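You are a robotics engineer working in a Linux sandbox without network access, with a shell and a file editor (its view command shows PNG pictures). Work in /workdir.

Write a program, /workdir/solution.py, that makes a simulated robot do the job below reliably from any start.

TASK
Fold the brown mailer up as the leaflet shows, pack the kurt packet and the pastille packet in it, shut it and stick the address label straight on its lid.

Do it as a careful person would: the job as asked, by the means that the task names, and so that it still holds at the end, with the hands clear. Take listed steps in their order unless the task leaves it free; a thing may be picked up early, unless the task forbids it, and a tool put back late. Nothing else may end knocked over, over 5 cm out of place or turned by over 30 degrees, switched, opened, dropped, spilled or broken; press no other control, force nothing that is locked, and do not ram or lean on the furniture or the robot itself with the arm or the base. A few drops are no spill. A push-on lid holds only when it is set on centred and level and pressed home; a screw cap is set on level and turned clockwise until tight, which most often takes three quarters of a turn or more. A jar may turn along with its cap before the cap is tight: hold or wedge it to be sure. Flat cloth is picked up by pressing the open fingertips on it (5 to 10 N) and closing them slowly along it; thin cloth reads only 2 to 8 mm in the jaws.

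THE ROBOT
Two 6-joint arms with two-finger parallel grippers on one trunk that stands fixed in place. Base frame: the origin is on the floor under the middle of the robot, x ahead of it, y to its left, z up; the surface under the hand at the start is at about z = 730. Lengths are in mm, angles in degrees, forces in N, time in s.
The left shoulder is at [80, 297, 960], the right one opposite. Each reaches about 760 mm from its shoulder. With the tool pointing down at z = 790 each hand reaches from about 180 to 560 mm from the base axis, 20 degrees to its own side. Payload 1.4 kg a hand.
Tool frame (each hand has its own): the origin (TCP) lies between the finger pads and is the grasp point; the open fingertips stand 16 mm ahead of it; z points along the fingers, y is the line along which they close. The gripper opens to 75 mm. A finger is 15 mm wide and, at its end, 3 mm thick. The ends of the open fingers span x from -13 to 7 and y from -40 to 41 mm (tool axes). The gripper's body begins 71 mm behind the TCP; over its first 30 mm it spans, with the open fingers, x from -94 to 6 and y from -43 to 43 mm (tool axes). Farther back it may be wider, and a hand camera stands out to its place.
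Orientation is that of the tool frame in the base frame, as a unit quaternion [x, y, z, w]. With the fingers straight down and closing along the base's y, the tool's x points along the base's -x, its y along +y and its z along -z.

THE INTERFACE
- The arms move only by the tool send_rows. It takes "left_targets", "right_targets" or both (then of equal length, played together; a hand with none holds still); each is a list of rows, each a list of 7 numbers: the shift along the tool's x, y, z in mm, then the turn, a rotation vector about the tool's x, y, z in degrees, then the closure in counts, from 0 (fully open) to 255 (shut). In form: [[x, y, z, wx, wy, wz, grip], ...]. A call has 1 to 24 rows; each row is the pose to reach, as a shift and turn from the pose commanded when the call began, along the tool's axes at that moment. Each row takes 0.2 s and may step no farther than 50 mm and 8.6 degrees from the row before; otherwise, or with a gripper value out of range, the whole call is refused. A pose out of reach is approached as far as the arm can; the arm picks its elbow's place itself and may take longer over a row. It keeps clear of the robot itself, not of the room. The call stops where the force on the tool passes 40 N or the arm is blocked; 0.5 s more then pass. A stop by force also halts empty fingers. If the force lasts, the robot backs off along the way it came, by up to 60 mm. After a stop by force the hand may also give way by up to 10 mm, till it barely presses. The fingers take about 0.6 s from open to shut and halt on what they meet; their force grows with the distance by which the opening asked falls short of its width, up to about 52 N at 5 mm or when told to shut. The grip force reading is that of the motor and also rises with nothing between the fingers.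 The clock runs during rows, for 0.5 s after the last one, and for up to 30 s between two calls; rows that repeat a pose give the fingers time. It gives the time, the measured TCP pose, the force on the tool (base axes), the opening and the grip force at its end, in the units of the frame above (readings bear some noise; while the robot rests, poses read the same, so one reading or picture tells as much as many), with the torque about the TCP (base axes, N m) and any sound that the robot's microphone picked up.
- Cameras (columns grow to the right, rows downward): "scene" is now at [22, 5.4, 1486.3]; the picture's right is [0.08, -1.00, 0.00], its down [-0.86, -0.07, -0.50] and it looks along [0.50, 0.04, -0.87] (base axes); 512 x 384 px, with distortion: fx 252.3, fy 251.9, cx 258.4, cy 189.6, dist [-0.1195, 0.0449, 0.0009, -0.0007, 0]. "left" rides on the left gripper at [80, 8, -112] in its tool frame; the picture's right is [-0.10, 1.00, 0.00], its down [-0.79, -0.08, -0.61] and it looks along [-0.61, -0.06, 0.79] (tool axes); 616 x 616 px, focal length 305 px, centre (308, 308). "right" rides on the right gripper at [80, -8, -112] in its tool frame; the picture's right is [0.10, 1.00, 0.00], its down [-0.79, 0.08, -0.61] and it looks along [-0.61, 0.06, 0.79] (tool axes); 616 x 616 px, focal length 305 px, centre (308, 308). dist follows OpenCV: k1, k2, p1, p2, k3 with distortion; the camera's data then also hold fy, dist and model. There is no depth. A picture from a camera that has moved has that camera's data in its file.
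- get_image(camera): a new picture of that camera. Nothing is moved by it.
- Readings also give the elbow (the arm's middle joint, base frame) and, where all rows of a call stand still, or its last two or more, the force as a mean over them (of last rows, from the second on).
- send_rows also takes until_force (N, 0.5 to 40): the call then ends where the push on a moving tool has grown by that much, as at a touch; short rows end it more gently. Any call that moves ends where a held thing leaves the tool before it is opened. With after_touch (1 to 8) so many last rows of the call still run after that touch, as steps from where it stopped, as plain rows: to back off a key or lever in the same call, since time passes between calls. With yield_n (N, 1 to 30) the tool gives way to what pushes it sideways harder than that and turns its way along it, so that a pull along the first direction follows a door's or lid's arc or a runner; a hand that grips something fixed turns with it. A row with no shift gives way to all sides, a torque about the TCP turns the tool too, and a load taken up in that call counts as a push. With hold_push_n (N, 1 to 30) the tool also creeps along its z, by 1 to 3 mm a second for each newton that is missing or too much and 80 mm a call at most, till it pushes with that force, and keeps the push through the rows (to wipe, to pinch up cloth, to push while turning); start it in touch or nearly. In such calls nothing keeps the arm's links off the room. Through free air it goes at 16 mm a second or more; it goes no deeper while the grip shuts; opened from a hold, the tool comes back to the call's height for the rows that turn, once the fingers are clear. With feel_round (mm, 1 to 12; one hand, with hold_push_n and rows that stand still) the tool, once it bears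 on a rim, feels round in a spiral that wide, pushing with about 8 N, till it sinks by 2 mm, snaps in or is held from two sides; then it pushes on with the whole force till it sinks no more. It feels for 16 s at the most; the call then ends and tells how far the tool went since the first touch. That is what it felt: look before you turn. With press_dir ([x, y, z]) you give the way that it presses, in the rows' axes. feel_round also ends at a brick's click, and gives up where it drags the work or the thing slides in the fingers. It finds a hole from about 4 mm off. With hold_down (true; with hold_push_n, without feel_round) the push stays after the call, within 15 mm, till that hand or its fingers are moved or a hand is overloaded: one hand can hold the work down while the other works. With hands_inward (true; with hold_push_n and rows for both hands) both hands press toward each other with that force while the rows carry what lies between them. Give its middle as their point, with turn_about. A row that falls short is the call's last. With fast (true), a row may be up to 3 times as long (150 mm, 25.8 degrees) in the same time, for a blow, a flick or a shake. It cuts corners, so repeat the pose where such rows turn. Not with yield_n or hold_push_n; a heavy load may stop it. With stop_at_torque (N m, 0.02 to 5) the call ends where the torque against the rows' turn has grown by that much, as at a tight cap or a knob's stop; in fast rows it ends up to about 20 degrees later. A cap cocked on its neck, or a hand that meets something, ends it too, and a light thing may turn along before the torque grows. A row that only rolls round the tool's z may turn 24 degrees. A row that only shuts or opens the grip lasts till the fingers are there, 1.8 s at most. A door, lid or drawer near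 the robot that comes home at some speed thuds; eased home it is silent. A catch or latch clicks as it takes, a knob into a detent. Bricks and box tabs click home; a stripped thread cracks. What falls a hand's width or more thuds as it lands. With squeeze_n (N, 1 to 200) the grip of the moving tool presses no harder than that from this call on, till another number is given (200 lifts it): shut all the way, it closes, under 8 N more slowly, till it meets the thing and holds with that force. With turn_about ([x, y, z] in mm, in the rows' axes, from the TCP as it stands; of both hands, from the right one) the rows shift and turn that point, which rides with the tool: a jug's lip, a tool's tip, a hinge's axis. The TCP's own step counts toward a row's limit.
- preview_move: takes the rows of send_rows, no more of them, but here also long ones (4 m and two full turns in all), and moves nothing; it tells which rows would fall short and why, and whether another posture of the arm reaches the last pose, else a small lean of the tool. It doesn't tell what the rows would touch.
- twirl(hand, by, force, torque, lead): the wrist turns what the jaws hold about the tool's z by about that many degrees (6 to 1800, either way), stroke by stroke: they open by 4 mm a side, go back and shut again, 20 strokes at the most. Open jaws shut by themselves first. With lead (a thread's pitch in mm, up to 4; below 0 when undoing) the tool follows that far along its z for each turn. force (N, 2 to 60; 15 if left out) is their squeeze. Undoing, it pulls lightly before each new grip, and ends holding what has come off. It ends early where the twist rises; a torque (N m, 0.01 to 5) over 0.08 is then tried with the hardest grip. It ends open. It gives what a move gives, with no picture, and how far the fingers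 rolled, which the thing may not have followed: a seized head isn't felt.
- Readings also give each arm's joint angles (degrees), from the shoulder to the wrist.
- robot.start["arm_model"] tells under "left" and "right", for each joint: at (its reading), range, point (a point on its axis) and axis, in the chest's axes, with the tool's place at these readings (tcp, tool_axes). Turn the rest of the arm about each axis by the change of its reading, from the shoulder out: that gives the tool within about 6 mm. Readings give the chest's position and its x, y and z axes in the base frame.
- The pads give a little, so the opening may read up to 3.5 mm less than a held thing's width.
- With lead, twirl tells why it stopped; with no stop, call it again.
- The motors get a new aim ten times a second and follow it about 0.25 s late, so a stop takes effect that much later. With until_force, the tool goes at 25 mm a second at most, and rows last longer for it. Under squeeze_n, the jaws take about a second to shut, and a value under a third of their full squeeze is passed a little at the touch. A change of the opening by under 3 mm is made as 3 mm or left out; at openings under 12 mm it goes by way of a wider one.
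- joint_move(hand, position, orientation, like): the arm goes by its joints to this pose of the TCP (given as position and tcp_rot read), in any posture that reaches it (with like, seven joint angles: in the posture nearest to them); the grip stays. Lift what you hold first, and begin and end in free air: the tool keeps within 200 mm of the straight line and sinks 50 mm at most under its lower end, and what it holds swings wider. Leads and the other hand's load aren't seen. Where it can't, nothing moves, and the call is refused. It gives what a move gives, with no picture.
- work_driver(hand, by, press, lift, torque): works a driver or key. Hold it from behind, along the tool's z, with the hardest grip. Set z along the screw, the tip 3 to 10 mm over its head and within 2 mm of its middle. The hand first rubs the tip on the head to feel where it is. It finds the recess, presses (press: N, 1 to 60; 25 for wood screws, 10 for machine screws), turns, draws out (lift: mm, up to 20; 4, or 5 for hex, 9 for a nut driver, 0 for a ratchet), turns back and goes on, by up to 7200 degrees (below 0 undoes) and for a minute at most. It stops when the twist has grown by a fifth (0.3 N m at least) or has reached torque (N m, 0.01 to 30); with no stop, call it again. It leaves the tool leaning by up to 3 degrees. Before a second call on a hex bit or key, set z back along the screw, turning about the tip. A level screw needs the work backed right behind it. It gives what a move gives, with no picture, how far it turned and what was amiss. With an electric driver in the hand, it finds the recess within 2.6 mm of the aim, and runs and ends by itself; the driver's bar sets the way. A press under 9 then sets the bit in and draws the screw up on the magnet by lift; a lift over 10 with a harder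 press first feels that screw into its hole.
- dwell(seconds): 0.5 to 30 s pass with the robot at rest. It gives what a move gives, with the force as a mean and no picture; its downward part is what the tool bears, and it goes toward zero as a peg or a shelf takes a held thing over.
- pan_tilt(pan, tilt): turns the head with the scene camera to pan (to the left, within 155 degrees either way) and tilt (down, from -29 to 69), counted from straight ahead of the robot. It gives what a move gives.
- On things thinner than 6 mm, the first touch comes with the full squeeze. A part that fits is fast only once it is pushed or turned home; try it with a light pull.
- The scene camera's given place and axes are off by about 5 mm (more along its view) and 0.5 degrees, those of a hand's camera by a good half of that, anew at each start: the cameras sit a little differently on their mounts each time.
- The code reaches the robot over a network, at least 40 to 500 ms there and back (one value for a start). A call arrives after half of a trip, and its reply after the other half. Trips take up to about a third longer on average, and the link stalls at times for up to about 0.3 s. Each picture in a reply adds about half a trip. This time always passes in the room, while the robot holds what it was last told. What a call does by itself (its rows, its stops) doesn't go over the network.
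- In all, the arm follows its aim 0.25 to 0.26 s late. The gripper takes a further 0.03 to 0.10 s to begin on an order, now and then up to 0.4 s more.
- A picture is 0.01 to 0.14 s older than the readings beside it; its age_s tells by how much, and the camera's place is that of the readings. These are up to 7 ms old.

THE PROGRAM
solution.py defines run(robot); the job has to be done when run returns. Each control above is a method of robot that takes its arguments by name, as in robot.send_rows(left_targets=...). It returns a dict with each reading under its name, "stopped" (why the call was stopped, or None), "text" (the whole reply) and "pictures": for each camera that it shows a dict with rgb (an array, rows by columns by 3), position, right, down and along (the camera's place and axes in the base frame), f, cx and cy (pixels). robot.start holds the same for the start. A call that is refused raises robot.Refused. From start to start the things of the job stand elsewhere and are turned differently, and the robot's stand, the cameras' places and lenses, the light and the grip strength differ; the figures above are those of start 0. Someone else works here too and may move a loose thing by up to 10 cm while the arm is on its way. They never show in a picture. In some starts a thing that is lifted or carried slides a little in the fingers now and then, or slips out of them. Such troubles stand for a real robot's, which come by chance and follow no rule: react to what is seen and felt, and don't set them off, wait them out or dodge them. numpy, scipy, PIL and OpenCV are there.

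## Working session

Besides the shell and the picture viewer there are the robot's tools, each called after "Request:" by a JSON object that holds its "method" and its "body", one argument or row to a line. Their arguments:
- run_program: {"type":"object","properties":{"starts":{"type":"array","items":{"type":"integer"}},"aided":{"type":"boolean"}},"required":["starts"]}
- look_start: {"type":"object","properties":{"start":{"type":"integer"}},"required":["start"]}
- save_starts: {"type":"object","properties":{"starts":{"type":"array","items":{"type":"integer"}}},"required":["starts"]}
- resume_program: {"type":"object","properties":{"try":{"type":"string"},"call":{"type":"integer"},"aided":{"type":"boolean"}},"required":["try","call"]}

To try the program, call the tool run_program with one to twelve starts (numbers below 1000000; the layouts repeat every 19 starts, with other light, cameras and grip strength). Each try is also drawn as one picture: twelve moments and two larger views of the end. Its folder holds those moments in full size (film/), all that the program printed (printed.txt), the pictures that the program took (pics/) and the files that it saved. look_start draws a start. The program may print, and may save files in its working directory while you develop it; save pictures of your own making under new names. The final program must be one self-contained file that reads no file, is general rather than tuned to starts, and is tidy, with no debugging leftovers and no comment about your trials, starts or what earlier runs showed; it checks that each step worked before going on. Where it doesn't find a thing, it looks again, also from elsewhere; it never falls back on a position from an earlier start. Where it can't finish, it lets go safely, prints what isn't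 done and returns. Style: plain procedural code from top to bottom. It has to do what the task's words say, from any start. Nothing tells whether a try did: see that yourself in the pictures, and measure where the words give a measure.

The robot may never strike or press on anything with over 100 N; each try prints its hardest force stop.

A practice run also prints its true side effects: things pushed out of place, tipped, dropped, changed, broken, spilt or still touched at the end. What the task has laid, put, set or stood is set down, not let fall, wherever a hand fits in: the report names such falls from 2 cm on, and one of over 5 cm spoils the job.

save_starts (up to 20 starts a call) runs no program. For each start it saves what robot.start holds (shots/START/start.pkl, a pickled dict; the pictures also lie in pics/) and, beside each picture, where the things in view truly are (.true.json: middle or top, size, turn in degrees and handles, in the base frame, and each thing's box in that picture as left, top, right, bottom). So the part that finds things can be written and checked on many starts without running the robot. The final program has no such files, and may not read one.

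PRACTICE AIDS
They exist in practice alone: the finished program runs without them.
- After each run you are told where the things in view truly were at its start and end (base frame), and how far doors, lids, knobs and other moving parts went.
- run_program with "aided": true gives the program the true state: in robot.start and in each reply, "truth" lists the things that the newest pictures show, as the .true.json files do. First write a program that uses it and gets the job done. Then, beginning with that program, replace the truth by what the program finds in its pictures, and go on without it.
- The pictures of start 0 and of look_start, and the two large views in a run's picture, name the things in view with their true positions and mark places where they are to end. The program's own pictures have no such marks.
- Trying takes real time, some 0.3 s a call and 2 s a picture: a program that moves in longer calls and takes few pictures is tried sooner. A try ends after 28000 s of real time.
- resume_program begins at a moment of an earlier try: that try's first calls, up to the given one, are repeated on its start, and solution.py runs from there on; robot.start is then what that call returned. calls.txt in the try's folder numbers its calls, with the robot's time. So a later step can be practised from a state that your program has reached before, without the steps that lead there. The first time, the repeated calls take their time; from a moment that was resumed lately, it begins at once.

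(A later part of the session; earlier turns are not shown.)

```bash
cd /workdir; cat src/h_pack.py src/i_label.py; cat v/gaps.py
```

```text
# ---------------------------------------------------------------- packing and shutting

def packet_grip(name):
    """The best grip across a packet's width, a little short of its middle, and the room that it has."""
    packet, other = S.things[name], S.things[PACKETS[1 - PACKETS.index(name)]]
    near = np.vstack([laid(outline(S.box), place_of(S.box)), laid(np.mgrid[-25:26:25, -50:51:20].reshape(2, -1).T, np.r_[other.top[:2], other.yaw])])
    fingers = laid(np.mgrid[-45:46:90, -30:31:15].reshape(2, -1).T, np.r_[packet.top[:2], packet.yaw])
    grips = []
    for heading in packet.yaw + vec(90, -90):
        for angle in (25, 12):
            R = lean(heading, angle)
            p = touching(np.r_[packet.top[:2] + 10 * vec(cos(heading), sin(heading)), TABLE + 3], R)
            grips.append((p, R, min(15, cKDTree(near).query(fingers)[0].min() - 20, *(room('left', p + z * UP, R, 75) for z in (10, 90)))))
    return max(grips, key=lambda grip: grip[2])


def take_packet(name):
    """Grips a packet and lifts it, first sliding it to where there is room for that; False if it isn't held then."""
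    size = LOOKS[name].width
    seek(name, 'left')
    for _ in range(3):
        p, R, spare = packet_grip(name)
        if spare > 0:
            break
        shove(name, parking_spot(name, laid(outline(S.box, [(x, y) for x in (-150, -200) for y in (-60, 0, 60)]), place_of(S.box)), True)[0])
    fly({'left': route('left', p + 40 * UP, R, opening=75, over=TABLE + 100)})
    move({'left': [way(p + 15 * UP, R), way(p, R, step=8, hold=1), way(p, R, opening=0, hold=5)]}, squeeze_n=25)
    say('  grip', width('left'), p, S.last['left_gripper_force'])
    move({'left': [way(p + 10 * UP, R), way(p + 95 * UP, R, hold=1)]})
    return abs(width('left') - size) < 7


def put_packet(name, x):
    R, size = lean(S.box['yaw'] - 90, np.degrees(np.arccos(-stay('left').R[2, 2]))), LOOKS[name].width
    p = touching(at(x, -4, CARD + 3), R)
    move({'left': route('left', at(-210, -35, 100), R)[:-1] + [way(at(x, -20, 100), R, step=40), way(at(x, -9, 85), R, hold=1)]})
    move({'left': [way(at(x, -4, 60), R, step=15), way(p + 8 * UP, R, step=15), way(p, R, step=4), way(p, R, -3 * UP, hold=1)]})
    say('  at release', width('left'))
    move({'left': [way(p, R, opening=size + 8, hold=2), way(p + 30 * UP, R, step=15), way(at(x, -20, 115), R, hold=1)]}, squeeze_n=200)


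def redness_inside():
    """The redness over the mailer's floor, beyond that of the table, in squares of 4 mm."""
    view, spots = take_view('scene'), np.insert(np.mgrid[-80:81:4, -35:56:4].reshape(2, -1).T, 2, 23, axis=1)
    return sample(view.red, pixels(view, camera_pose(view), on_panel('base', spots))) - table_colour(view)[0]


def pack_both():
    """Lays the packets side by side in the mailer; the pale one and the red one must then show on its brown floor."""
    floor = np.median(redness_inside())
    for name, x, change in zip(PACKETS, (-29, 33), (-0.33, 0.45)):
        for _ in range(4):
            try:
                if take_packet(name):
                    put_packet(name, x)
                else:
                    move({'left': stay('left', opening=75, hold=2)}, squeeze_n=200)
            except Stopped:
                recover()
            fly({'left': [way(at(-200, -40, 130), stay('left').R, step=60)]})
            look()
            area = 16 * ((redness_inside() - floor) / change > 1).sum();say('  area', name, area, truth().get(name))
            if area > 2200:
                S.things[name] = SimpleNamespace(top=at(x, 6, CARD + LOOKS[name].height), yaw=S.box['yaw'])
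                break
        else:
            raise GiveUp('the %s is not in the mailer' % name)


def on_flap(name, p, toward, camera, **angles):
    """A pinch at this point of a panel, with the fingers along one way in the panel and the camera to another."""
    T = frames({**S.box, **angles})[name]
    return apply(T, (*p, CARD / 2)), T[:3, :3] @ tool(toward, np.cross(toward, camera))


def on_wing(h, wing, lid, clear=0.0, down=0.0, **more):
    s = ACROSS[h]
    p, R = on_flap(h + ' wing', (s * 127, 208), vec(-s * sin(37), -cos(37), 0), vec(s, 0, 0), lid=lid, **{h + ' wing': wing})
    return way(p - clear * R[:, 2], R, -down * UP, swing=8.3, **more)


def leave_wing(h, lid):
    last = on_wing(h, 84, lid - 8, 50)
    return [on_wing(h, 84, lid, down=2), on_wing(h, 84, lid, opening=24, hold=2), on_wing(h, 86, lid - 3, 28), last,
            way(last.p + along(60 * ACROSS[h], 0, 20), last.R)]


def fold_wings():
    """Pinches both wings of the lid, turns them in and lowers the lid till they are between the side walls."""
    start = S.box['lid']
    fly({h: route(h, on_wing(h, 0, start).p + along(55 * ACROSS[h], 0, 10), on_wing(h, 0, start).R, opening=50) for h in SIDE})
    move({h: [on_wing(h, 0, start, hold=1), on_wing(h, 0, start, opening=0, hold=3)] for h in SIDE})
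    move({h: [on_wing(h, a, 0, down=1.5) for a in np.linspace(4, 98, 14)] + [on_wing(h, 98, 0, down=2, hold=1)] for h in SIDE})
    move({h: [on_wing(h, 98, a, down=np.interp(a, (0, 25), (2, 4))) for a in (4, 9, 14, 19, 24, 29, 34, 38, 42, 42)] for h in SIDE})
    S.box.update({'lid': 42, 'left wing': 88, 'right wing': 88})


def bend_tuck():
    """The right hand goes over from its wing to the tuck, bends it as far as the wrist goes and draws the lid down by it."""
    def pinch(skew, tuck, lid=42, clear=0.0, force=(0, 0, 0), **more):
        p, R = on_flap('tuck', (62, 284), vec(-sin(skew), -cos(skew), 0), vec(-1, 0, 0), lid=lid, tuck=tuck)
        return way(p - clear * R[:, 2], R, along(*force), swing=8.3, **more)

    def farthest(skew):
        return next(a for a in range(0, 71, 2) if a == 70 or margin_of('right', pinch(skew, a, 38)) < 2)

    skew = max(range(56, 79, 2), key=farthest)
    most, first = farthest(skew), pinch(skew, 0, clear=70);say('  most',most,skew)
    move({'right': leave_wing('right', 42), 'left': [on_wing('left', 90, 42, down=4), on_wing('left', 87, 42, down=6)]})
    fly({'right': route('right', first.p, first.R, opening=70)})
    move({'right': [pinch(skew, 0, clear=30), pinch(skew, 0, hold=1), pinch(skew, 0, opening=0, hold=3)]})
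    move({'left': leave_wing('left', 42), 'right': [pinch(skew, 0, force=(0, 0, -1.5))]})
    ways = [pinch(skew, a, np.interp(a, (0, 30), (42, 38)), force=(0, min(a / 30, 0.7), -0.7)) for a in np.r_[np.linspace(4, most, 9), most, most]]
    ways += [pinch(skew, tuck, lid, force=(0, 0, -down))
             for tuck, lid, down in ((most - 10, 40, 1), (36, 45, 2), (29, 51, 2.5), (22, 57, 3), (17, 61, 3), (17, 61, 3), (21, 55, 1), (23, 47, 0))]
    move({'right': ways + [pinch(skew, 22, 43), pinch(skew, 22, 43, opening=45, hold=2), pinch(skew, 22, 43, 70)]})


def upright(h, forward, aside):
    """A tool that closes from the mailer's front to its back; its top leans to the front and to its own side."""
    return turn(along(forward, 0, 0)) @ lean(S.box['yaw'] + 90 + 90 * SIDE[h], aside)


def curl_tuck():
    """The sloping back of one hand's fingers bends the tuck far under; the other hand's fingers back the lid's hinge."""
    start, backing = S.box['tuck'], upright('left', 0, 38)

    def on_edge(tuck, push=0.0, clear=0.0):
        slope = np.interp(S.box['lid'] + tuck, (105, 130, 165), (42, 35, 10))
        R, normal = turn(along(42 - slope, 0, 0)) @ turn(along(0, 12, 0)) @ rz(S.box['yaw'] + 90) @ DOWN, along(0, cos(slope), -sin(slope))
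        back = np.interp(tuck, (20, 50, 124), (20, 25, 19))
        return way(on_panel('tuck', (3, 308, 0), tuck=tuck) - clear * normal, R, push * normal, point=(-9 - 0.81 * back, 0, 16 - back))

    def behind(push=0.0, clear=0.0):
        return way(at(-2 * clear, 80 + clear, 48 + clear), backing, push * along(0, -1, -0.6))

    first = on_edge(start, clear=30)
    fly({'right': route('right', first.p, first.R, opening=0, point=first.point, over=TABLE + 225),
         'left': route('left', at(-130, 100, 90), backing, opening=0)})
    move({'left': [behind(clear=clear) for clear in (20, 10, 4, 0)], 'right': [on_edge(start, clear=clear) for clear in (30, 30, 18, 9, 3, 0)]})
    steps = [(25, 1), (32, 3.5), (40, 5.2), (48, 6.5), (56, 6.8), (65, 5.8), (75, 4.8), (85, 4.2), (95, 3.9), (105, 3.8), (115, 3.9), (124, 4),
             (124, 4), (124, 4), (110, 2.3), (92, 1), (74, 0), (60, 0)]
    move({'right': [on_edge(*step) for step in steps], 'left': [behind(0.45 * push) for _, push in steps]})
    move({'right': [on_edge(55, clear=12), on_edge(45, clear=35)], 'left': [behind(clear=8), way(at(-40, 82, 100), backing)]})


def tuck_in():
    """One hand keeps the tuck bent under while the other lowers the lid and presses it home."""
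    start, bearing = S.box['lid'], upright('left', 0, 38)

    def on_tuck(lid, tuck, push=0.0, draw=0.0, clear=0.0):
        T, R = frames({**S.box, 'lid': lid, 'tuck': tuck})['tuck'], upright('right', np.clip(lid + tuck - 100, 18, 48), 18)
        return way(pushing(apply(T, (5, 290, -clear)), R, T[:3, 2]), R, push * T[:3, 2] + draw * T[:3, 1], swing=8.3)

    def on_lid(lid, down=0.0, forward=0.0, clear=0.0):
        T = frames({**S.box, 'lid': lid})['lid']
        return way(pushing(apply(T, (-8, 189, -clear)), bearing, T[:3, 2]), bearing, along(0, -forward, -down))

    first = on_tuck(start, 58, clear=30)
    fly({'right': route('right', first.p, first.R, over=first.p[2])})
    move({'left': [on_lid(start, clear=clear) for clear in (25, 10, 3)], 'right': [on_tuck(start, 58, clear=clear) for clear in (20, 10, 3)]})
    steps = [(44, 62, 0, 0, 1.5, 0.5), (44, 72, 1.2, 0, 2.5, 1), (45, 84, 2.3, 0, 3.5, 1.6), (46, 96, 3.3, 0, 4.2, 2.2), (47, 107, 4.2, 0, 4.6, 2.6),
             (49, 116, 4.8, 0.3, 5.2, 3), (52, 119, 5, 1, 5.5, 3), (56, 119, 5, 1.2, 5.5, 2.8), (61, 118, 5, 1.2, 5.5, 2.6), (66, 117, 4.8, 1.2, 5.4, 2.4),
             (70, 115, 4.6, 1.2, 5.2, 2.2), (70, 115, 4.6, 1.2, 5.2, 2.2), (71, 114, 4.6, 1, 5.5, 2.2), (71, 114, 4.6, 1, 5.5, 2.2)]
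    move({'right': [on_tuck(*step[:4]) for step in steps], 'left': [on_lid(step[0], *step[4:]) for step in steps]})
    last = on_tuck(69, 98)
    move({'right': [on_tuck(70, 105, 2), last, way(last.p + along(0, -15, 6), last.R), way(last.p + along(30, -50, 50), last.R)],
          'left': [on_lid(72, 5.5, 1.2), on_lid(73, 5.5, 0.5), on_lid(74, 6), on_lid(75, 7)]})
    move({'left': [on_lid(a, down) for a, down in ((78, 8), (82, 9), (86, 10), (90, 11), (90, 13), (90, 13), (90, 13), (90, 13))]})
    move({'left': unpin('left', 70)})
    fly({h: ready(h) for h in SIDE})


# ---------------------------------------------------------------- the label

FREE = 79  # so much of the label's length stands out of the pinch


def on_label(T, grip, y, z, slope, opening=0.0, pull=0.0, **more):
    """A pinch for the near end of a label that lies at T; its lower fingertip is at (y, z), and the fingers slope so."""
    M = T[:3, :3] @ rx(-slope)
    R = tool(M @ vec(-sin(grip.skew), cos(grip.skew), 0), grip.camera * M[:, 2])
    return way(apply(T, (0, y, z)), R, -pull * T[:3, 1], opening=opening, point=(-1, -grip.camera * opening / 2, 16), swing=8.3, **more)


def scoop(T, grip):
    """Ways that bring the lower finger up under the label's overhang and shut the other on it."""
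    y, z, a = -50 + 14 * cos(grip.slope), -14 * sin(grip.slope), grip.slope
    ways = [on_label(T, grip, y - gap * sin(a) - back, z - gap * cos(a), a, 66) for gap, back in ((16, 18), (16, 0), (8, 0), (0, 0))]
    ways += [on_label(T, grip, y + 6 * sin(a), z + 6 * cos(a), a, 56)]
    return ways + [on_label(T, grip, -35, 3, a, opening) for opening in (44, 32, 20, 10, 0, 0, 0)]


def peel(T, grip):
    return [on_label(T, grip, -35 + 0.5 * s, 3 + 0.87 * s, np.interp(s, (0, 40), (grip.slope, 60))) for s in (6, 16, 26, 36, 46, 58, 70, 82, 96, 112, 130, 130, 130)]


def spare_for(w):
    q = joints_for('right', w.p, w.R, w.point)
    return min(4 * (joint_margin(q) - 3), gap_to_stand('right', balls('right', q, w.opening)) - 8)


def label_grip(T, lid):
    """The flattest and straightest pinch that the right hand can make both at the feeder and on the lid."""
    def cost(grip):
        spare = min(map(spare_for, scoop(T, grip)[::3] + peel(T, grip)[::4] + [on_label(lid, grip, -36, 4, 32, 10), on_label(lid, grip, -5, 70, 50)]))
        return grip.slope + 0.3 * abs(grip.skew) + 4 * max(0, 5 - spare)

    return min((SimpleNamespace(camera=camera, skew=skew, slope=slope)
                for camera in (1, -1) for skew in range(-20, 46, 5) for slope in range(30, 76, 5)), key=cost)


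def take_label(lid):
    """Pinches the label's overhang and peels it off the feeder."""
    label = seek('label', 'right')
    T = pose(label.top, rz(label.yaw))
    grip = label_grip(T, lid);say('  label', label.top, label.yaw, grip, truth().get('address label'))
    ways = scoop(T, grip)
    fly({'right': route('right', ways[0].p + 60 * UP, ways[0].R, opening=66, point=ways[0].point, over=TABLE + 150)})
    move({'right': [way(ways[0].p + 20 * UP, ways[0].R)] + ways[:1] * 2});lab('before')
    move({'right': ways[1:5]+ways[4:5]});lab('scooped')
    move({'right': ways[5:]});lab('pinched')
    move({'right': peel(T, grip)});lab('peeled')
    return grip


def lay_label(lid, grip):
    """Sets the label's far end on the lid and lays it down; the left hand holds it there while the pinch lets go."""
    def swung_down(angle, above=0.0, **more):
        return on_label(lid, grip, 50 - FREE * cos(angle), FREE * sin(angle) + above, 32, **more)

    def dab(y, press=6):
        return pin(apply(lid, (0, y, 0)), pressing, press)

    pressing, first, near = upright('left', 0, 30), swung_down(37, 35), 50 - FREE
    fly({'right': route('right', first.p, first.R, point=first.point, over=lid[2, 3] + 125) + [way(first.p, first.R, hold=2)],
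         'left': route('left', apply(lid, (-75, 30, 75)), upright('left', 8, 12), opening=0)});lab('over')
    move({'right': [swung_down(37, above) for above in (20, 10, 5, 2, 2)], 'left': [way(apply(lid, (-60, 40, 60)), pressing)]})
    move({'right': [swung_down(a, 3) for a in (31, 24, 17, 10, 4)] + [swung_down(0, 4, pull=0.5, hold=1)]});lab('laid')
    move({'left': [way(apply(lid, (-10, 38, 30)), pressing)] + dab(38) + [way(apply(lid, (0, 38, 12)), pressing)] + dab(16)
          + [way(apply(lid, (0, 16, 12)), pressing)] + dab(-6, 8)})
    move({'right': [on_label(lid, grip, near, 4, 32, opening) for opening in (8, 14, 14)]
          + [on_label(lid, grip, near - y, 4, 32, 14) for y in (7, 15, 25, 40)] + [on_label(lid, grip, near - 75, 40, 32, 14)]});lab('left go')
    move({'left': unpin('left', 15) + dab(-35) + unpin_from(dab(-35)[-1])})


def press_label():
    """Dabs the label down along both of its sides."""
    R, lid = lean(S.box['yaw'] - 90, 15), lid_top()
    fly({'left': route('left', apply(lid, (0, 40, 30)), R, opening=52, over=TABLE + 120)})
    ways = []
    for y in (40, 20, 0, -20, -40):
        down = pin(apply(lid, (0, y - 6, 0)), R, 10)
        ways += down + unpin_from(down[-1], 14)
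    move({'left': ways + [way(ways[-1].p + 50 * UP, R)]})


def unpin_from(pressed, rise=60):
    return [way(pressed.p, pressed.R, pressed.force / 3), way(pressed.p + 10 * UP, pressed.R), way(pressed.p + rise * UP, pressed.R)]


def lid_top():
    return pose(at(0, 1.7, 66), rz(S.box['yaw']))
import sys,pickle,glob,os,numpy as np
os.chdir('/tmp');G={};exec(compile(open('/workdir/solution.py').read(),'solution.py','exec'),G);S=G['S'];globals().update(G)
def own_balls(h,T,opening):
    e=S.err[h];S.err[h]=np.zeros(18);q=plain_joints(h,T);B=balls(h,q-droop(q),opening);S.err[h]=e;return B
out=[]
def go(ways,**o):
    plans={h:plan_rows(h,w if isinstance(w,list) else [w]) for h,w in ways.items()};best=(999,)
    for i in range(max(map(len,plans.values()))):
        A,B=[own_balls(h,a.sent,a.opening) for h in SIDE for a in [plans[h][min(i,len(plans[h])-1)] if h in plans else S.arm[h]]]
        D=np.linalg.norm(A[:,None,:3]-B[None,:,:3],axis=2)-A[:,None,3]-B[None,:,3];k=np.unravel_index(D.argmin(),D.shape)
        best=min(best,(round(D.min()),i+1,int(k[0]),int(k[1])))
    for h in plans: S.arm[h]=plans[h][-1]
    f=sys._getframe(1)
    while f.f_code.co_name in('move','go','fly'): f=f.f_back
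    if best[0]<int(os.environ.get("T",45)): out.append('%s %s'%(f.f_code.co_name[:9],best))
    return True
G['go']=go;G['say']=lambda *a:None;G['check_grip']=lambda *a:None;G['fine']=lambda *a:None;G['look']=lambda *a,**k:None
def cks(n):
    L=open(sorted(glob.glob(f'/workdir/runs/065_start{n}/log.txt'))[0],errors='ignore').read().split('\n')
    return {l.split()[1]:l.split()[2] for l in L if l.startswith('CHECKPOINT')}
if __name__=='__main__':
  for n in (212,224,225,227):
    c=cks(n)
    for name,fs in(('sideL',['lock_left_side']),('lockL',['lock_right_side']),('pack',['fold_wings','bend_tuck']),('wings',['curl_tuck']),('curl',['tuck_in'])):
        if name not in c: continue
        vars(S).update(pickle.load(open(f'/workdir/ck/{n}_{float(c[name]):.1f}.pkl','rb')));out.clear();S.last['left_ft_force']=S.last['right_ft_force']=[0,0,30]
        for f in fs: G[f]()
        print(n,'; '.join(out))
```

```bash
cd /workdir; grep -h "TEXT" runs/065_start*/log.txt | sed 's/TEXT [0-9.]*//; s/[-0-9.]\+/N/g' | sort | uniq -c | sort -rn | cut -c1-420 | head -30; grep -H "out of reach\|near the other" runs/065_start*/log.txt | cut -c1-500; T=60 python3 v/gaps.py
```

```text
     15    ['right hand out of reach, approached as far as the arm can: row N (row N: joint N at its end (N is at the shoulder); short by N mm and N degrees)']
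     11    ['right hand out of reach, approached as far as the arm can: row N (row N: the arm would meet the other arm; short by N mm and N degrees)']
      9    ['heard: click, click']
      4    ['stopped in row N (right hand): the force on the tool passed its limit at N N (the readings are from after the stop); the commanded pose is now the measured one']
      3    ['stopped in row N (left hand): the held thing left the tool; the commanded pose is now the measured one']
      3    ['left hand out of reach, approached as far as the arm can: row N (row N: the arm would meet the other arm; short by N mm and N degrees)']
      2    ['the right forearm leant on something, up to N N']
      2    ['the left forearm leant on something, up to N N']
      2    ['stopped in row N (right hand): the held thing left the tool; the commanded pose is now the measured one']
      2    ['stopped in row N (left hand): the force on the tool passed its limit at N N (the readings are from after the stop); the commanded pose is now the measured one']
      1    ['the left forearm leant on something, up to N N', 'stopped in row N (left hand): the arm was blocked (forearm on something outside); the commanded pose is now the measured one']
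      1    ['stopped in row N (left hand): the arm was blocked (arm near the other arm); the commanded pose is now the measured one']
      1    ['right hand out of reach, approached as far as the arm can: row N (row N: the arm would meet the other arm; short by N mm and N degrees)', 'the right forearm leant on something, up to N N']
      1    ['left hand out of reach, approached as far as the arm can: row N (row N: the arm would meet the other arm; short by N mm and N degrees)', 'right hand out of reach, approached as far as the arm can: row N (row N: the arm would meet the other arm; short by N mm and N degrees)']
runs/065_start212/log.txt:  TEXT 504.8 ['stopped in row 15 (left hand): the arm was blocked (arm near the other arm); the commanded pose is now the measured one']
runs/065_start218/log.txt:  TEXT 525.1 ['left hand out of reach, approached as far as the arm can: row 9 (row 9: the arm would meet the other arm; short by 13.0 mm and 2.0 degrees)']
runs/065_start218/log.txt:  TEXT 590.2 ['right hand out of reach, approached as far as the arm can: row 8 (row 8: the arm would meet the other arm; short by 21.0 mm and 1.0 degrees)']
runs/065_start218/log.txt:  TEXT 591.1 ['right hand out of reach, approached as far as the arm can: row 1 (row 1: the arm would meet the other arm; short by 15.0 mm and 3.0 degrees)']
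runs/065_start218/log.txt:  TEXT 592.6 ['right hand out of reach, approached as far as the arm can: row 1 (row 1: the arm would meet the other arm; short by 28.0 mm and 0.0 degrees)']
runs/065_start218/log.txt:  TEXT 593.9 ['right hand out of reach, approached as far as the arm can: row 3 (row 3: the arm would meet the other arm; short by 22.0 mm and 1.0 degrees)']
runs/065_start218/log.txt:  TEXT 595.4 ['right hand out of reach, approached as far as the arm can: row 1 (row 1: the arm would meet the other arm; short by 4.0 mm and 4.0 degrees)']
runs/065_start218/log.txt:  TEXT 596.9 ['right hand out of reach, approached as far as the arm can: row 1 (row 1: the arm would meet the other arm; short by 9.0 mm and 5.0 degrees)', 'the right forearm leant on something, up to 6 N']
runs/065_start218/log.txt:  TEXT 597.8 ['right hand out of reach, approached as far as the arm can: row 1 (row 1: the arm would meet the other arm; short by 27.0 mm and 4.0 degrees)']
runs/065_start218/log.txt:  TEXT 599.4 ['right hand out of reach, approached as far as the arm can: row 4 (row 4: the arm would meet the other arm; short by 9.0 mm and 8.0 degrees)']
runs/065_start218/log.txt:  TEXT 642.2 ['right hand out of reach, approached as far as the arm can: row 1 (row 1: the arm would meet the other arm; short by 3.0 mm and 2.0 degrees)']
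runs/065_start218/log.txt:  TEXT 643.2 ['right hand out of reach, approached as far as the arm can: row 1 (row 1: the arm would meet the other arm; short by 12.0 mm and 5.0 degrees)']
runs/065_start218/log.txt:  TEXT 645.4 ['right hand out of reach, approached as far as the arm can: row 6 (row 6: the arm would meet the other arm; short by 5.0 mm and 1.0 degrees)']
runs/065_start218/log.txt:  TEXT 648.5 ['right hand out of reach, approached as far as the arm can: row 12 (row 12: the arm would meet the other arm; short by 5.0 mm and 0.0 degrees)']
runs/065_start219/log.txt:  TEXT 539.5 ['left hand out of reach, approached as far as the arm can: row 10 (row 10: the arm would meet the other arm; short by 8.0 mm and 1.0 degrees)']
runs/065_start219/log.txt:  TEXT 562.5 ['left hand out of reach, approached as far as the arm can: row 11 (row 11: the arm would meet the other arm; short by 9.0 mm and 1.0 degrees)']
runs/065_start225/log.txt:  TEXT 402.7 ['right hand out of reach, approached as far as the arm can: row 5 (row 5: joint 4 at its end (1 is at the shoulder); short by 13.0 mm and 1.0 degrees)']
runs/065_start225/log.txt:  TEXT 415.7 ['right hand out of reach, approached as far as the arm can: row 3 (row 3: joint 4 at its end (1 is at the shoulder); short by 4.0 mm and 2.0 degrees)']
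runs/065_start225/log.txt:  TEXT 418.4 ['right hand out of reach, approached as far as the arm can: row 1 (row 1: joint 4 at its end (1 is at the shoulder); short by 8.0 mm and 3.0 degrees)']
runs/065_start225/log.txt:  TEXT 419.2 ['right hand out of reach, approached as far as the arm can: row 1 (row 1: joint 4 at its end (1 is at the shoulder); short by 25.0 mm and 2.0 degrees)']
runs/065_start225/log.txt:  TEXT 419.9 ['right hand out of reach, approached as far as the arm can: row 1 (row 1: joint 4 at its end (1 is at the shoulder); short by 33.0 mm and 4.0 degrees)']
runs/065_start225/log.txt:  TEXT 421.2 ['right hand out of reach, approached as far as the arm can: row 1 (row 1: joint 4 at its end (1 is at the shoulder); short by 11.0 mm and 2.0 degrees)']
runs/065_start225/log.txt:  TEXT 422.5 ['right hand out of reach, approached as far as the arm can: row 1 (row 1: joint 4 at its end (1 is at the shoulder); short by 37.0 mm and 2.0 degrees)']
runs/065_start225/log.txt:  TEXT 425.0 ['right hand out of reach, approached as far as the arm can: row 9 (row 9: joint 4 at its end (1 is at the shoulder); short by 5.0 mm and 0.0 degrees)']
runs/065_start225/log.txt:  TEXT 430.4 ['right hand out of reach, approached as far as the arm can: row 24 (row 24: joint 4 at its end (1 is at the shoulder); short by 5.0 mm and 2.0 degrees)']
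runs/065_start225/log.txt:  TEXT 431.2 ['right hand out of reach, approached as far as the arm can: row 1 (row 1: joint 4 at its end (1 is at the shoulder); short by 4.0 mm and 1.0 degrees)']
runs/065_start225/log.txt:  TEXT 434.0 ['right hand out of reach, approached as far as the arm can: row 1 (row 1: joint 4 at its end (1 is at the shoulder); short by 12.0 mm and 5.0 degrees)']
runs/065_start225/log.txt:  TEXT 434.8 ['right hand out of reach, approached as far as the arm can: row 1 (row 1: joint 4 at its end (1 is at the shoulder); short by 26.0 mm and 2.0 degrees)']
runs/065_start225/log.txt:  TEXT 435.6 ['right hand out of reach, approached as far as the arm can: row 1 (row 1: joint 4 at its end (1 is at the shoulder); short by 32.0 mm and 4.0 degrees)']
runs/065_start225/log.txt:  TEXT 436.6 ['right hand out of reach, approached as far as the arm can: row 2 (row 2: joint 4 at its end (1 is at the shoulder); short by 22.0 mm and 3.0 degrees)']
runs/065_start225/log.txt:  TEXT 437.9 ['right hand out of reach, approached as far as the arm can: row 1 (row 1: joint 4 at its end (1 is at the shoulder); short by 43.0 mm and 2.0 degrees)']
runs/065_start225/log.txt:  TEXT 601.7 ['left hand out of reach, approached as far as the arm can: row 4 (row 4: the arm would meet the other arm; short by 4.0 mm and 1.0 degrees)', 'right hand out of reach, approached as far as the arm can: row 4 (row 4: the arm would meet the other arm; short by 13.0 mm and 1.0 degrees)']
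212 take_fron (56, 9, 8, 14); hold_ends (47, 12, 8, 8)
212 
212 fold_wing (46, 14, 7, 6); fold_wing (52, 1, 7, 6)
224 hold_ends (46, 12, 8, 8)
224 
224 fold_wing (54, 14, 15, 15)
224 curl_tuck (39, 7, 20, 8); curl_tuck (24, 6, 9, 8)
224 tuck_in (27, 4, 9, 7); tuck_in (20, 3, 9, 7); tuck_in (47, 1, 3, 1)
225 hold_ends (52, 12, 8, 8)
225 
225 fold_wing (51, 14, 7, 6); fold_wing (57, 1, 7, 6)
225 curl_tuck (39, 7, 16, 8); curl_tuck (8, 6, 9, 8)
225 tuck_in (15, 4, 9, 7); tuck_in (8, 3, 9, 9); tuck_in (41, 1, 3, 3)
227 hold_ends (57, 8, 8, 6)
227 
227 fold_wing (57, 14, 7, 6)
227 curl_tuck (47, 7, 20, 8); curl_tuck (23, 6, 9, 8)
227 tuck_in (35, 4, 9, 7); tuck_in (27, 2, 9, 9); tuck_in (49, 1, 3, 1)
```

```bash
cd /workdir; for f in runs/065_start*/log.txt; do grep -H -B2 -A3 "held thing left" $f | cut -c1-260 | sed 's/runs.065_start//; s/.log.txt//'; done; sh sm.sh 065; cat sm.sh tr.sh lg.sh mocks.sh mk.sh
```

```text
209-     cocked l t462.4 o87.6 t62.6 i69.4 F80.3 B88.0 tab x46.0 z27.6 tip [-93  -8  60] tilt 21 w17.7 g4 boxtilt 2
209-     let go l t464.7 o51.8 t35.4 i69.2 F88.0 B88.0 tab x79.5 z83.3 tip [-106  -32  101] tilt 5 w28.3 g0 boxtilt 1
209:  TEXT 476.1 ['stopped in row 10 (right hand): the held thing left the tool; the commanded pose is now the measured one']
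209-  LOOK 15 t481 share 0.77 x 438(433) y -67(-72) yaw -91(-90) left outer 55(55) left top 43(17) left inner 65(67) front 62(67) back 47(47)
209-  FAILED lock
209-    held t500.8 l aim[-73 -59  97] off[8 7 4] w50 box [17 -3  2] -1 B46 F92 iL66 oL52 tL16
213-     cocked l t545.5 o89.8 t36.2 i67.8 F75.0 B88.0 tab x32.8 z55.1 tip [-70 -13  59] tilt 17 w16.8 g0 boxtilt 0
213-     let go l t547.8 o52.1 t44.9 i58.6 F73.2 B88.0 tab x78.4 z84.3 tip [-75 -45  99] tilt 6 w28.0 g0 boxtilt 0
213:  TEXT 554.4 ['stopped in row 11 (right hand): the held thing left the tool; the commanded pose is now the measured one']
213-  LOOK 16 t560 share 0.72 x 422(419) y -65(-66) yaw -88(-88) left outer 51(50) left top 42(41) left inner 57(57) front 24(68) back 49(47)
213-  FAILED lock
213-GAVE UP a side wall would not lock 559.8 None
218-  FAILED lock
218-    held t457.0 l aim[-73 -59  97] off[ 4  9 10] w50 box [-21   4   1] -5 F68 iL58 oL50 tL42
218:  TEXT 469.4 ['stopped in row 9 (left hand): the held thing left the tool; the commanded pose is now the measured one']
218-  LOOK 17 t475 share 0.51 x 453(448) y -32(-37) yaw -107(-107) left outer 63(66) left top 37(44) left inner 62(51) front 71(52) back 34(34)
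218-  LOOK 18 t483 share 0.82 x 450(448) y -34(-37) yaw -107(-107) left outer 64(64) left top 38(38) left inner 61(61) front 48(48) back 37(37)
218-  FAILED lock
224-  found kurt packet [524. 390. 751.] 86.0 0.89 [[518.0, 388.0, 740.0], 85.0]
224-  grip 54.7 [514.  390.7 735. ] 21.2
224:  TEXT 431.2 ['stopped in row 5 (left hand): the held thing left the tool; the commanded pose is now the measured one']
224-  LOOK 18 t436 share 0.96 x 460(452) y 37(35) yaw -90(-90)
224-  area kurt packet 304 {'name': 'kurt packet', 'centre': [523.0, 387.0, 740.0], 'size': [55.0, 100.0, 21.0], 'yaw': 84.0, 'tilt': 0, 'foot_top_z': [730.0, 751.0]}
224-  found kurt packet [530. 387. 751.] 85.0 0.89 [[523.0, 387.0, 740.0], 84.0]
--
224-  found pastille packet [379. 454. 748.] -33.0 0.93 [[374.0, 454.0, 739.0], -32.0]
224-  grip 47.6 [373.6 445.6 735. ] 20.5
224:  TEXT 472.8 ['stopped in row 5 (left hand): the held thing left the tool; the commanded pose is now the measured one']
224-  LOOK 20 t478 share 0.95 x 459(452) y 37(35) yaw -90(-90)
224-  area pastille packet 32 {'name': 'pastille packet', 'centre': [362.0, 448.0, 739.0], 'size': [48.0, 105.0, 18.0], 'yaw': -25.0, 'tilt': 0, 'foot_top_z': [730.0, 748.0]}
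224-  found pastille packet [368. 449. 748.] -25.0 0.93 [[362.0, 448.0, 739.0], -25.0]
209: ready140 front196 back226 carry245 sideR288 shift302 sideL345 ! lock STOP476r ! lock ! lock GAVE UP a side wall would not lock 555.1 None 
210: ready135 front191 back221 carry240 STOP267r ! {right outer: 0} STOP276r ! {right outer: 0} ! {right outer: -1} GAVE UP a side wall stays down 300.7 None 
212: ready115 front191 back223 carry242 sideR286 shift301 sideL346 lockL395 lockR441 pack494 STOP504l ! {left wing: 71, right wing: 82, lid: 2} GAVE UP the wings are not between the walls 509.5 None 
213: ready141 front197 back228 carry247 sideR291 shift306 sideL351 ! lock ! lock STOP554r ! lock GAVE UP a side wall would not lock 559.8 None 
214: ready144 front199 back228 carry246 sideR288 shift302 ! {left front ear: 0, left back ear: -3} ! {left front ear: 0, left back ear: -3} ! {left front ear: 0, left back ear: -3} GAVE UP an ear stays out 368.9 None 
216: ready172 front281 back319 carry342 sideR394 shift412 sideL464 ! lock STOP609l ! lock ! lock GAVE UP a side wall would not lock 701.1 None 
218: ready151 front207 back239 carry258 sideR302 shift317 sideL362 ! lock STOP469l ! lock lockL557 ! lock ! lock ! lock GAVE UP a side wall would not lock 778.3 None 
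219: ready169 front224 back254 carry272 sideR314 shift328 sideL370 ! lock STOP494l ! lock ! lock GAVE UP a side wall would not lock 570.4 None 
220: ready114 front168 back197 carry216 sideR257 shift271 ! {left outer: 0} ! {left outer: 0} ! {left outer: 0} GAVE UP a side wall stays down 350.2 None 
224: STOP87r ready130 front184 back213 carry231 sideR273 shift286 sideL327 lockL375 lockR416 STOP431l STOP472l pack503 wings535 curl550 shut568 label634 
225: ready142 front195 back225 carry242 sideR283 shift297 sideL338 lockL384 STOP443l ! lock STOP468r ! lock lockR514 pack562 wings593 ! {tuck: 17} ! {tuck: 17} curl630 ! {lid: 63, tuck: 59} GAVE UP the lid is not shut 655.2 None 
227: ready116 front170 back199 carry216 sideR257 shift270 sideL311 lockL357 lockR398 pack456 wings487 curl502 shut521 label585 
cd /workdir; for d in runs/$1_*; do echo "${d#*start}: $(grep -a -E 'CHECKPOINT|FAILED|GAVE|TEXT.*stopped' $d/log.txt | sed -E 's/CHECKPOINT ([a-zA-Z]*) ([0-9]*).*/\1\2/; s/ *TEXT ([0-9]*).*row ([0-9]*) \((.).*\): (.{22}).*/STOP\1\3/; s/ *FAILED/!/' | tr -d "'" | tr '\n' ' ')"; done
# tr.sh RUN_START from to : trace and log lines between times
d=/workdir/runs/$1; awk -v a=$2 -v b=$3 '$1>=a && $1<=b' $d/trace.txt | grep -v " look " | sed 's/,73[12],/,/;s/,0 / /;s/ box / b/' | cut -c1-${4:-200}
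cut -c1-${2:-190} $(ls -d runs/*start$1 | tail -1)/log.txt | sed 's/  */ /g; s/\[ /[/g'
cd /workdir; for s in $*; do echo $s; done | xargs -P2 -I{} sh -c 'N=400 python3 v/mock.py {} > /tmp/mock_{}.txt 2>&1'
for s in $*; do echo "== $s $(grep -a places /tmp/mock_start$s/log.txt | sed 's/array//g')"; awk '/GAVE|arms|stand$|Error|File|feeder/ || (/friction/ && $6>36 && $4=="move")' /tmp/mock_$s.txt | head -10; done
cd /workdir; cat src/[a-y]_*.py src/dev.py ${1:-exp.py} > solution.py; python3 -m py_compile solution.py
```

```bash
cd /workdir; cat src/d_calib.py; grep -h "LAB" runs/065_start22[47]/log.txt | cut -c1-260
```

```text
# ---------------------------------------------------------------- finding the blank, calibrating on it

ARM_SPREAD = np.repeat([3.0, 3.0, 2.0, 10.0, 0.3, 2.7], 3)
SCENE_SPREAD = np.repeat([0.5, 5.0], 3)
FINGER_ENDS = np.array([(5.8, 39.4, 16), (5.8, -39.4, 16)])


def flat_blank(x, y, yaw):
    return {**{name: 0.0 for name in PANELS}, 'x': x, 'y': y, 'yaw': yaw}


def from_above(view, image, z, xs, ys):
    """The image as a map of the level z, rows along x and columns along y; NaN where it can't be seen."""
    X, Y = np.meshgrid(xs, ys, indexing='ij')
    uv = pixels(view, camera_pose(view), np.stack([X, Y, 0 * X + z], -1))
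    return sample(np.where(view.hidden, np.nan, image), uv)


def find_mailer(view, like):
    """Slides and turns the shape of a mailer folded like this over the brown parts of the table; None if it fits nowhere."""
    cell, half, eye = 5.0, 85, camera_pose(view)[:3, 3]
    xs, ys = np.arange(-200, 1100, cell), np.arange(-850, 850, cell)
    red = from_above(view, view.red, TABLE + CARD, xs, ys)
    bare = np.nanpercentile(red[(xs > 270) & (xs < 680)][:, abs(ys) < 450], 30)
    brown = np.nan_to_num(np.where(np.isnan(red), np.nan, np.where(red > bare + 0.28, 1, -1))).astype(np.float32)
    best = (0.55, None)
    for yaw in np.arange(-180, 180, 4.0):
        shape = np.zeros((2 * half + 1,) * 2, np.uint8)
        for T, slab in zip(frames({**like, 'yaw': yaw}).values(), SLABS):
            rays = apply(T, slab[1]) - eye
            shadow = eye + rays * (TABLE + CARD - eye[2]) / rays[:, 2:] - (like['x'], like['y'], 0)
            cv2.fillPoly(shape, [np.rint(shadow[:, 1::-1] / cell + half).astype(np.int32)], 1)
        rim = cv2.dilate(shape, np.ones((9, 9), np.uint8)) - shape
        score = cv2.matchTemplate(brown, (shape / shape.sum() - rim / rim.sum()).astype(np.float32) / 2, cv2.TM_CCORR)
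        i, j = np.unravel_index(score.argmax(), score.shape)
        if score[i, j] > best[0]:
            best = (score[i, j], {**like, 'x': xs[i + half], 'y': ys[j + half], 'yaw': yaw})
    return best[1] and fit_mailer([view], [best[1]], {'x': 6, 'y': 6, 'yaw': 3})[0]


def turned_to_fit(view, box):
    """The pose of a hand's camera, which may be several degrees off, turned so that it sees the flat blank where it is."""
    camera, pivot = camera_pose(view), pivot_of(view)
    sort_pixels(view, camera, box)
    kind = np.pad(cv2.GaussianBlur(view.kind, (0, 0), 3), 1)
    panel, P, out = EDGE_PANEL[::3], EDGE_POINT[::3], np.cross(EDGE_WAY[::3], UP) * 5
    turns = np.array(np.meshgrid(*[np.arange(-7.5, 8, 1.25)] * 3)).reshape(3, -1).T
    Rs = Rot.from_rotvec(turns, degrees=True).as_matrix()
    sides = []
    for s in (1, -1):
        uv = pixels(view, camera, (placed(box, panel, P + s * out) - pivot) @ Rs + pivot)
        u, v = np.moveaxis(np.rint(uv).clip(-1, len(view.kind)).astype(int) + 1, -1, 0)
        sides.append(kind[v, u])
    score = np.minimum(np.maximum(*sides), -np.minimum(*sides)).clip(0).sum(1)
    return nudge(np.r_[turns[score.argmax()], 0, 0, 0], pivot) @ camera


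def sighting(view, box, camera, reaches):
    """The camera's pose in the flat blank's axes as one picture tells it, and how firmly; None if too little of it fits."""
    pivot = pivot_of(view)
    sort_pixels(view, camera, box)
    for reach in reaches:
        edges = find_edges(view, camera, box, reach)
        fit = least_squares(lambda x: np.r_[misses(edges, nudge(x, pivot) @ camera, box), x * 0.05], np.zeros(6),
                            loss='cauchy', f_scale=reach / 6, max_nfev=12)
        camera = nudge(fit.x, pivot) @ camera
    miss = misses(edges, camera, box)
    good = abs(miss) < 1.5
    if good.sum() < max(40, 0.6 * len(edges.expected)):
        return None
    J = np.column_stack([(misses(edges, camera @ nudge(d), box) - miss) / 0.01 for d in 0.01 * np.eye(6)])[good]
    noise = np.repeat([0.01, 0.1] if view.name == 'scene' else [0.08, 0.3], 3)
    weight = np.linalg.cholesky(np.linalg.inv(2.25 * np.linalg.inv(J.T @ J + 1e-6 * np.eye(6)) + np.diag(noise ** 2))).T
    return SimpleNamespace(view=view, camera=inverse(frames(box)['base']) @ camera, weight=weight)


def finger_ends(views):
    """Where the ends of the open fingers show in a hand's pictures: the tops of two dark wedges."""
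    found = []
    for u, v in np.rint(pixels(views[0], S.mount[views[0].name], FINGER_ENDS)).astype(int):
        patch = np.exp(np.max([view.light[v - 24:v + 24, u - 24:u + 24] for view in views], 0))
        patch = cv2.resize(patch, None, fx=4, fy=4, interpolation=cv2.INTER_CUBIC)
        dark = patch < (np.percentile(patch[-40:], 10) + np.percentile(patch[:60], 30)) / 2
        _, labels, stats, _ = cv2.connectedComponentsWithStats(dark.astype(np.uint8))
        rows, columns = np.nonzero(labels == 1 + stats[1:, 4].argmax())
        found.append((u - 24.5 + (columns[rows <= rows.min() + 4].mean() + 0.5) / 4, v - 24.5 + rows.min() / 4))
    return np.array(found)


def calibrate():
    """Finds the errors of both arms and of the three cameras, and the blank's places, from all sightings."""
    spread = np.r_[ARM_SPREAD, ARM_SPREAD, SCENE_SPREAD]
    lenses = {s.view.name: s.view for s in S.rounds[0].sightings}

    def errors(x):
        return {'left': x[:18], 'right': x[18:36], 'scene': x[36:42]}

    def residuals(x):
        err, parts = errors(x), []
        for taken, place in zip(S.rounds, x[42:].reshape(-1, 3)):
            base = pose([*place[:2], TABLE], rz(place[2]))
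            for s in taken.sightings:
                D = inverse(camera_pose(s.view, err[s.view.name])) @ base @ s.camera
                parts.append(s.weight @ np.r_[turn_of(D[:3, :3]), D[:3, 3]])
        parts += [2 * (pixels(lenses[h], S.mount[h] @ nudge(err[h][12:]), FINGER_ENDS) - S.ends[h]).ravel() for h in SIDE]
        return np.concatenate(parts + [x[:42] / spread])

    x = np.r_[S.err['left'], S.err['right'], S.err['scene'], np.ravel([r.place for r in S.rounds])]
    x = robust_fit(residuals, x, (200, 30, 8, 3, 2), plain=8 + 42)
    S.err = errors(x)
    for taken, place in zip(S.rounds, x[42:].reshape(-1, 3)):
        taken.place = place
    S.box = flat_blank(*x[-3:]);say('  calibrated',[len(r.sightings) for r in S.rounds],np.percentile(abs(residuals(x)),[50,90,99]))


def rest(h):
    """The route to a place at the side from which the arm hides nothing of the table."""
    return route(h, (170, 510 * SIDE[h], 985), rz(25 * SIDE[h]) @ DOWN, over=TABLE + 190)


def overview():
    fly({h: rest(h) for h in SIDE})
    return take_view('scene')


def far_poses(h):
    s = SIDE[h]
    x, y = np.clip(at(0, 40, 0)[:2], (380, -110), (450, 110))
    return [(vec(x + dx, y + s * dy, z), lean(s * heading, angle, s * roll)) for dx, dy, z, heading, angle, roll in (
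        (-30, 180, 900, 170, 5, 0), (-50, 140, 850, 140, 30, 0), (10, 150, 860, 120, 40, 55), (20, 130, 850, 90, 12, 0),
        (50, 190, 860, 90, 30, -5), (-40, 170, 850, 70, 8, 0), (0, 150, 880, 110, 25, -10))]


def working_poses(h):
    """Poses close over the blank that are like those of the folding."""
    poses = {'left': ((0, 300, 35, 12, 15), (0, 270, 45, 45, 10), (0, 130, 50, 60, 25), (20, 180, 45, 40, 28), (30, 80, 45, 0, 22),
                      (-10, 20, 45, 30, 12), (40, 110, 70, 0, 55), (-70, 190, 50, 10, 0)),
             'right': ((0, 30, 35, 25, 12), (20, -130, 45, 45, 10), (20, -140, 50, 56, 22), (30, -50, 45, 0, 22), (40, -110, 70, 0, 55),
                       (-20, -150, 50, 35, 10), (60, -130, 60, 40, 28), (-70, -60, 50, 10, 0))}
    poses = [(at(x, y, z), slanted(own_side(h), outward, backward)) for x, y, z, outward, backward in poses[h]]
    return [(p + next((z for z in range(0, 50, 5) if gap_to_things(balls(h, joints_for(h, p + z * UP, R), 75)) > 15), 50) * UP, R) for p, R in poses]


def calibration_round(poses):
    """Takes pictures of the flat blank from these poses and calibrates anew; False if it moved meanwhile or doesn't fit."""
    views = [overview()]
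    S.box = find_mailer(views[0], flat_blank(400, 0, 0))
    if not S.box:
        return False
    for k, pair in enumerate(zip(*map(poses, SIDE))):
        fly({h: route(h, p, R, opening=75, over=TABLE + (0 if k else 150)) + [way(p, R, hold=1)] for h, (p, R) in zip(SIDE, pair)})
        views += [take_view(h) for h in SIDE]
    views.append(overview())
    again = find_mailer(views[-1], S.box)
    if not again or abs(wrap(place_of(again) - place_of(S.box))).max() > 2:
        return False
    if not S.rounds:
        S.ends = {h: finger_ends([v for v in views if v.name == h]) for h in SIDE}
    S.rounds.append(SimpleNamespace(place=place_of(S.box)))
    for reaches in ((14, 8, 4), (6, 4, 3)):
        rough = len(S.rounds) == 1 and reaches[0] == 14
        found = [sighting(v, S.box, turned_to_fit(v, S.box) if rough and v.name in SIDE else camera_pose(v), reaches[v.name == 'scene':])
                 for v in views]
        S.rounds[-1].sightings = [s for s in found if s]
        if any(sum(s.view.name == name for s in found if s) < least for name, least in (('left', 3), ('right', 3), ('scene', 1))):
            S.rounds.pop()
            return False
        calibrate()
    S.overview = views[-1]
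    return True


def calibrate_on_blank(poses):
    for pan in (None, None, 0, 25, -25):
        if pan is not None:
            heard(S.robot.pan_tilt(pan=pan, tilt=58))
        if calibration_round(poses):
            return
    raise GiveUp('the flat mailer was not found')
    LAB pinched t585.2 [301.0, -418.0, 820.0] -111.0 4 on box [ 438. -208.   90.] -26 tip [ 279. -409.  818.] [ 8. -6. 10.] w0.3 f [ 5. -4. -0.] feeder [325.0, -428.0, 767.0] lid91.0 [472.2  35.6 -85.2]
    LAB peeled t588.7 [334.0, -429.0, 895.0] -111.0 65 on box [ 452. -176.  165.] -26 tip [ 330. -429.  921.] [-2. -2. -0.] w0.3 f [-3.  2. -3.] feeder [325.0, -428.0, 767.0] lid91.0 [472.2  35.6 -85.2]
    LAB over t592.2 [469.0, 38.0, 859.0] -85.0 41 on box [ -3.  -3. 129.] 0 tip [454.  33. 879.] [-7. -1.  1.] w0.3 f [0. 1. 4.] feeder None lid91.0 [472.2  35.6 -85.2]
    LAB laid t596.0 [466.0, 35.0, 803.0] -86.0 2 on box [ 0. -6. 73.] -1 tip [442.  31. 802.] [-3. -2.  2.] w0.3 f [ 1. -0.  3.] feeder None lid91.0 [472.2  35.6 -85.2]
    LAB left go t605.9 [463.0, 35.0, 795.0] -86.0 2 on box [-0. -9. 65.] -1 tip [368.  31. 839.] [-2.  4.  3.] w14.3 f [ 2.  6. -3.] feeder None lid91.0 [472.2  35.6 -85.2]
    LAB end t634.2 [463.0, 35.0, 794.0] -86.0 2 on box [-0. -9. 64.] -1 tip [ 164. -514.  984.] [-6. -4. -1.] w14.3 f [-2.  4. -4.] feeder [325.0, -428.0, 767.0] lid95.4 [471.8  35.5 -85.4]
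    LAB pinched t537.1 [482.0, -372.0, 814.0] -70.0 1 on box [402.  11.  84.] 20 tip [ 451. -380.  811.] [2. 5. 3.] w0.4 f [2. 2. 6.] feeder [511.0, -362.0, 767.0] lid90.9 [469.7  30.5 -89.8]
    LAB peeled t540.5 [525.0, -366.0, 893.0] -72.0 64 on box [397.  54. 163.] 18 tip [ 513. -366.  923.] [ 1. -1.  2.] w0.4 f [-8. -0. -2.] feeder [512.0, -362.0, 767.0] lid90.9 [469.7  30.5 -89.8]
    LAB over t543.9 [476.0, 31.0, 851.0] -90.0 41 on box [ -1.   6. 121.] -0 tip [455.  34. 876.] [-4.  4. -2.] w0.4 f [-0.  0.  4.] feeder [512.0, -362.0, 767.0] lid90.9 [469.7  30.5 -89.8]
    LAB laid t547.7 [475.0, 25.0, 802.0] -91.0 2 on box [ 5.  5. 72.] -1 tip [444.  31. 805.] [1. 1. 5.] w0.4 f [ 1. -1.  4.] feeder [512.0, -362.0, 767.0] lid90.9 [469.7  30.5 -89.8]
    LAB left go t557.7 [473.0, 25.0, 794.0] -91.0 2 on box [ 5.  3. 64.] -1 tip [367.  32. 834.] [-1.  2. -2.] w14.1 f [ 3.  7. -2.] feeder [512.0, -362.0, 767.0] lid91.0 [469.7  30.5 -89.8]
    LAB end t585.4 [473.0, 25.0, 794.0] -91.0 2 on box [ 5.  4. 64.] -1 tip [ 169. -510.  985.] [-1.  0. -0.] w14.1 f [-4.  5. -4.] feeder [512.0, -362.0, 767.0] lid87.3 [469.2  30.3 -89.7]
```

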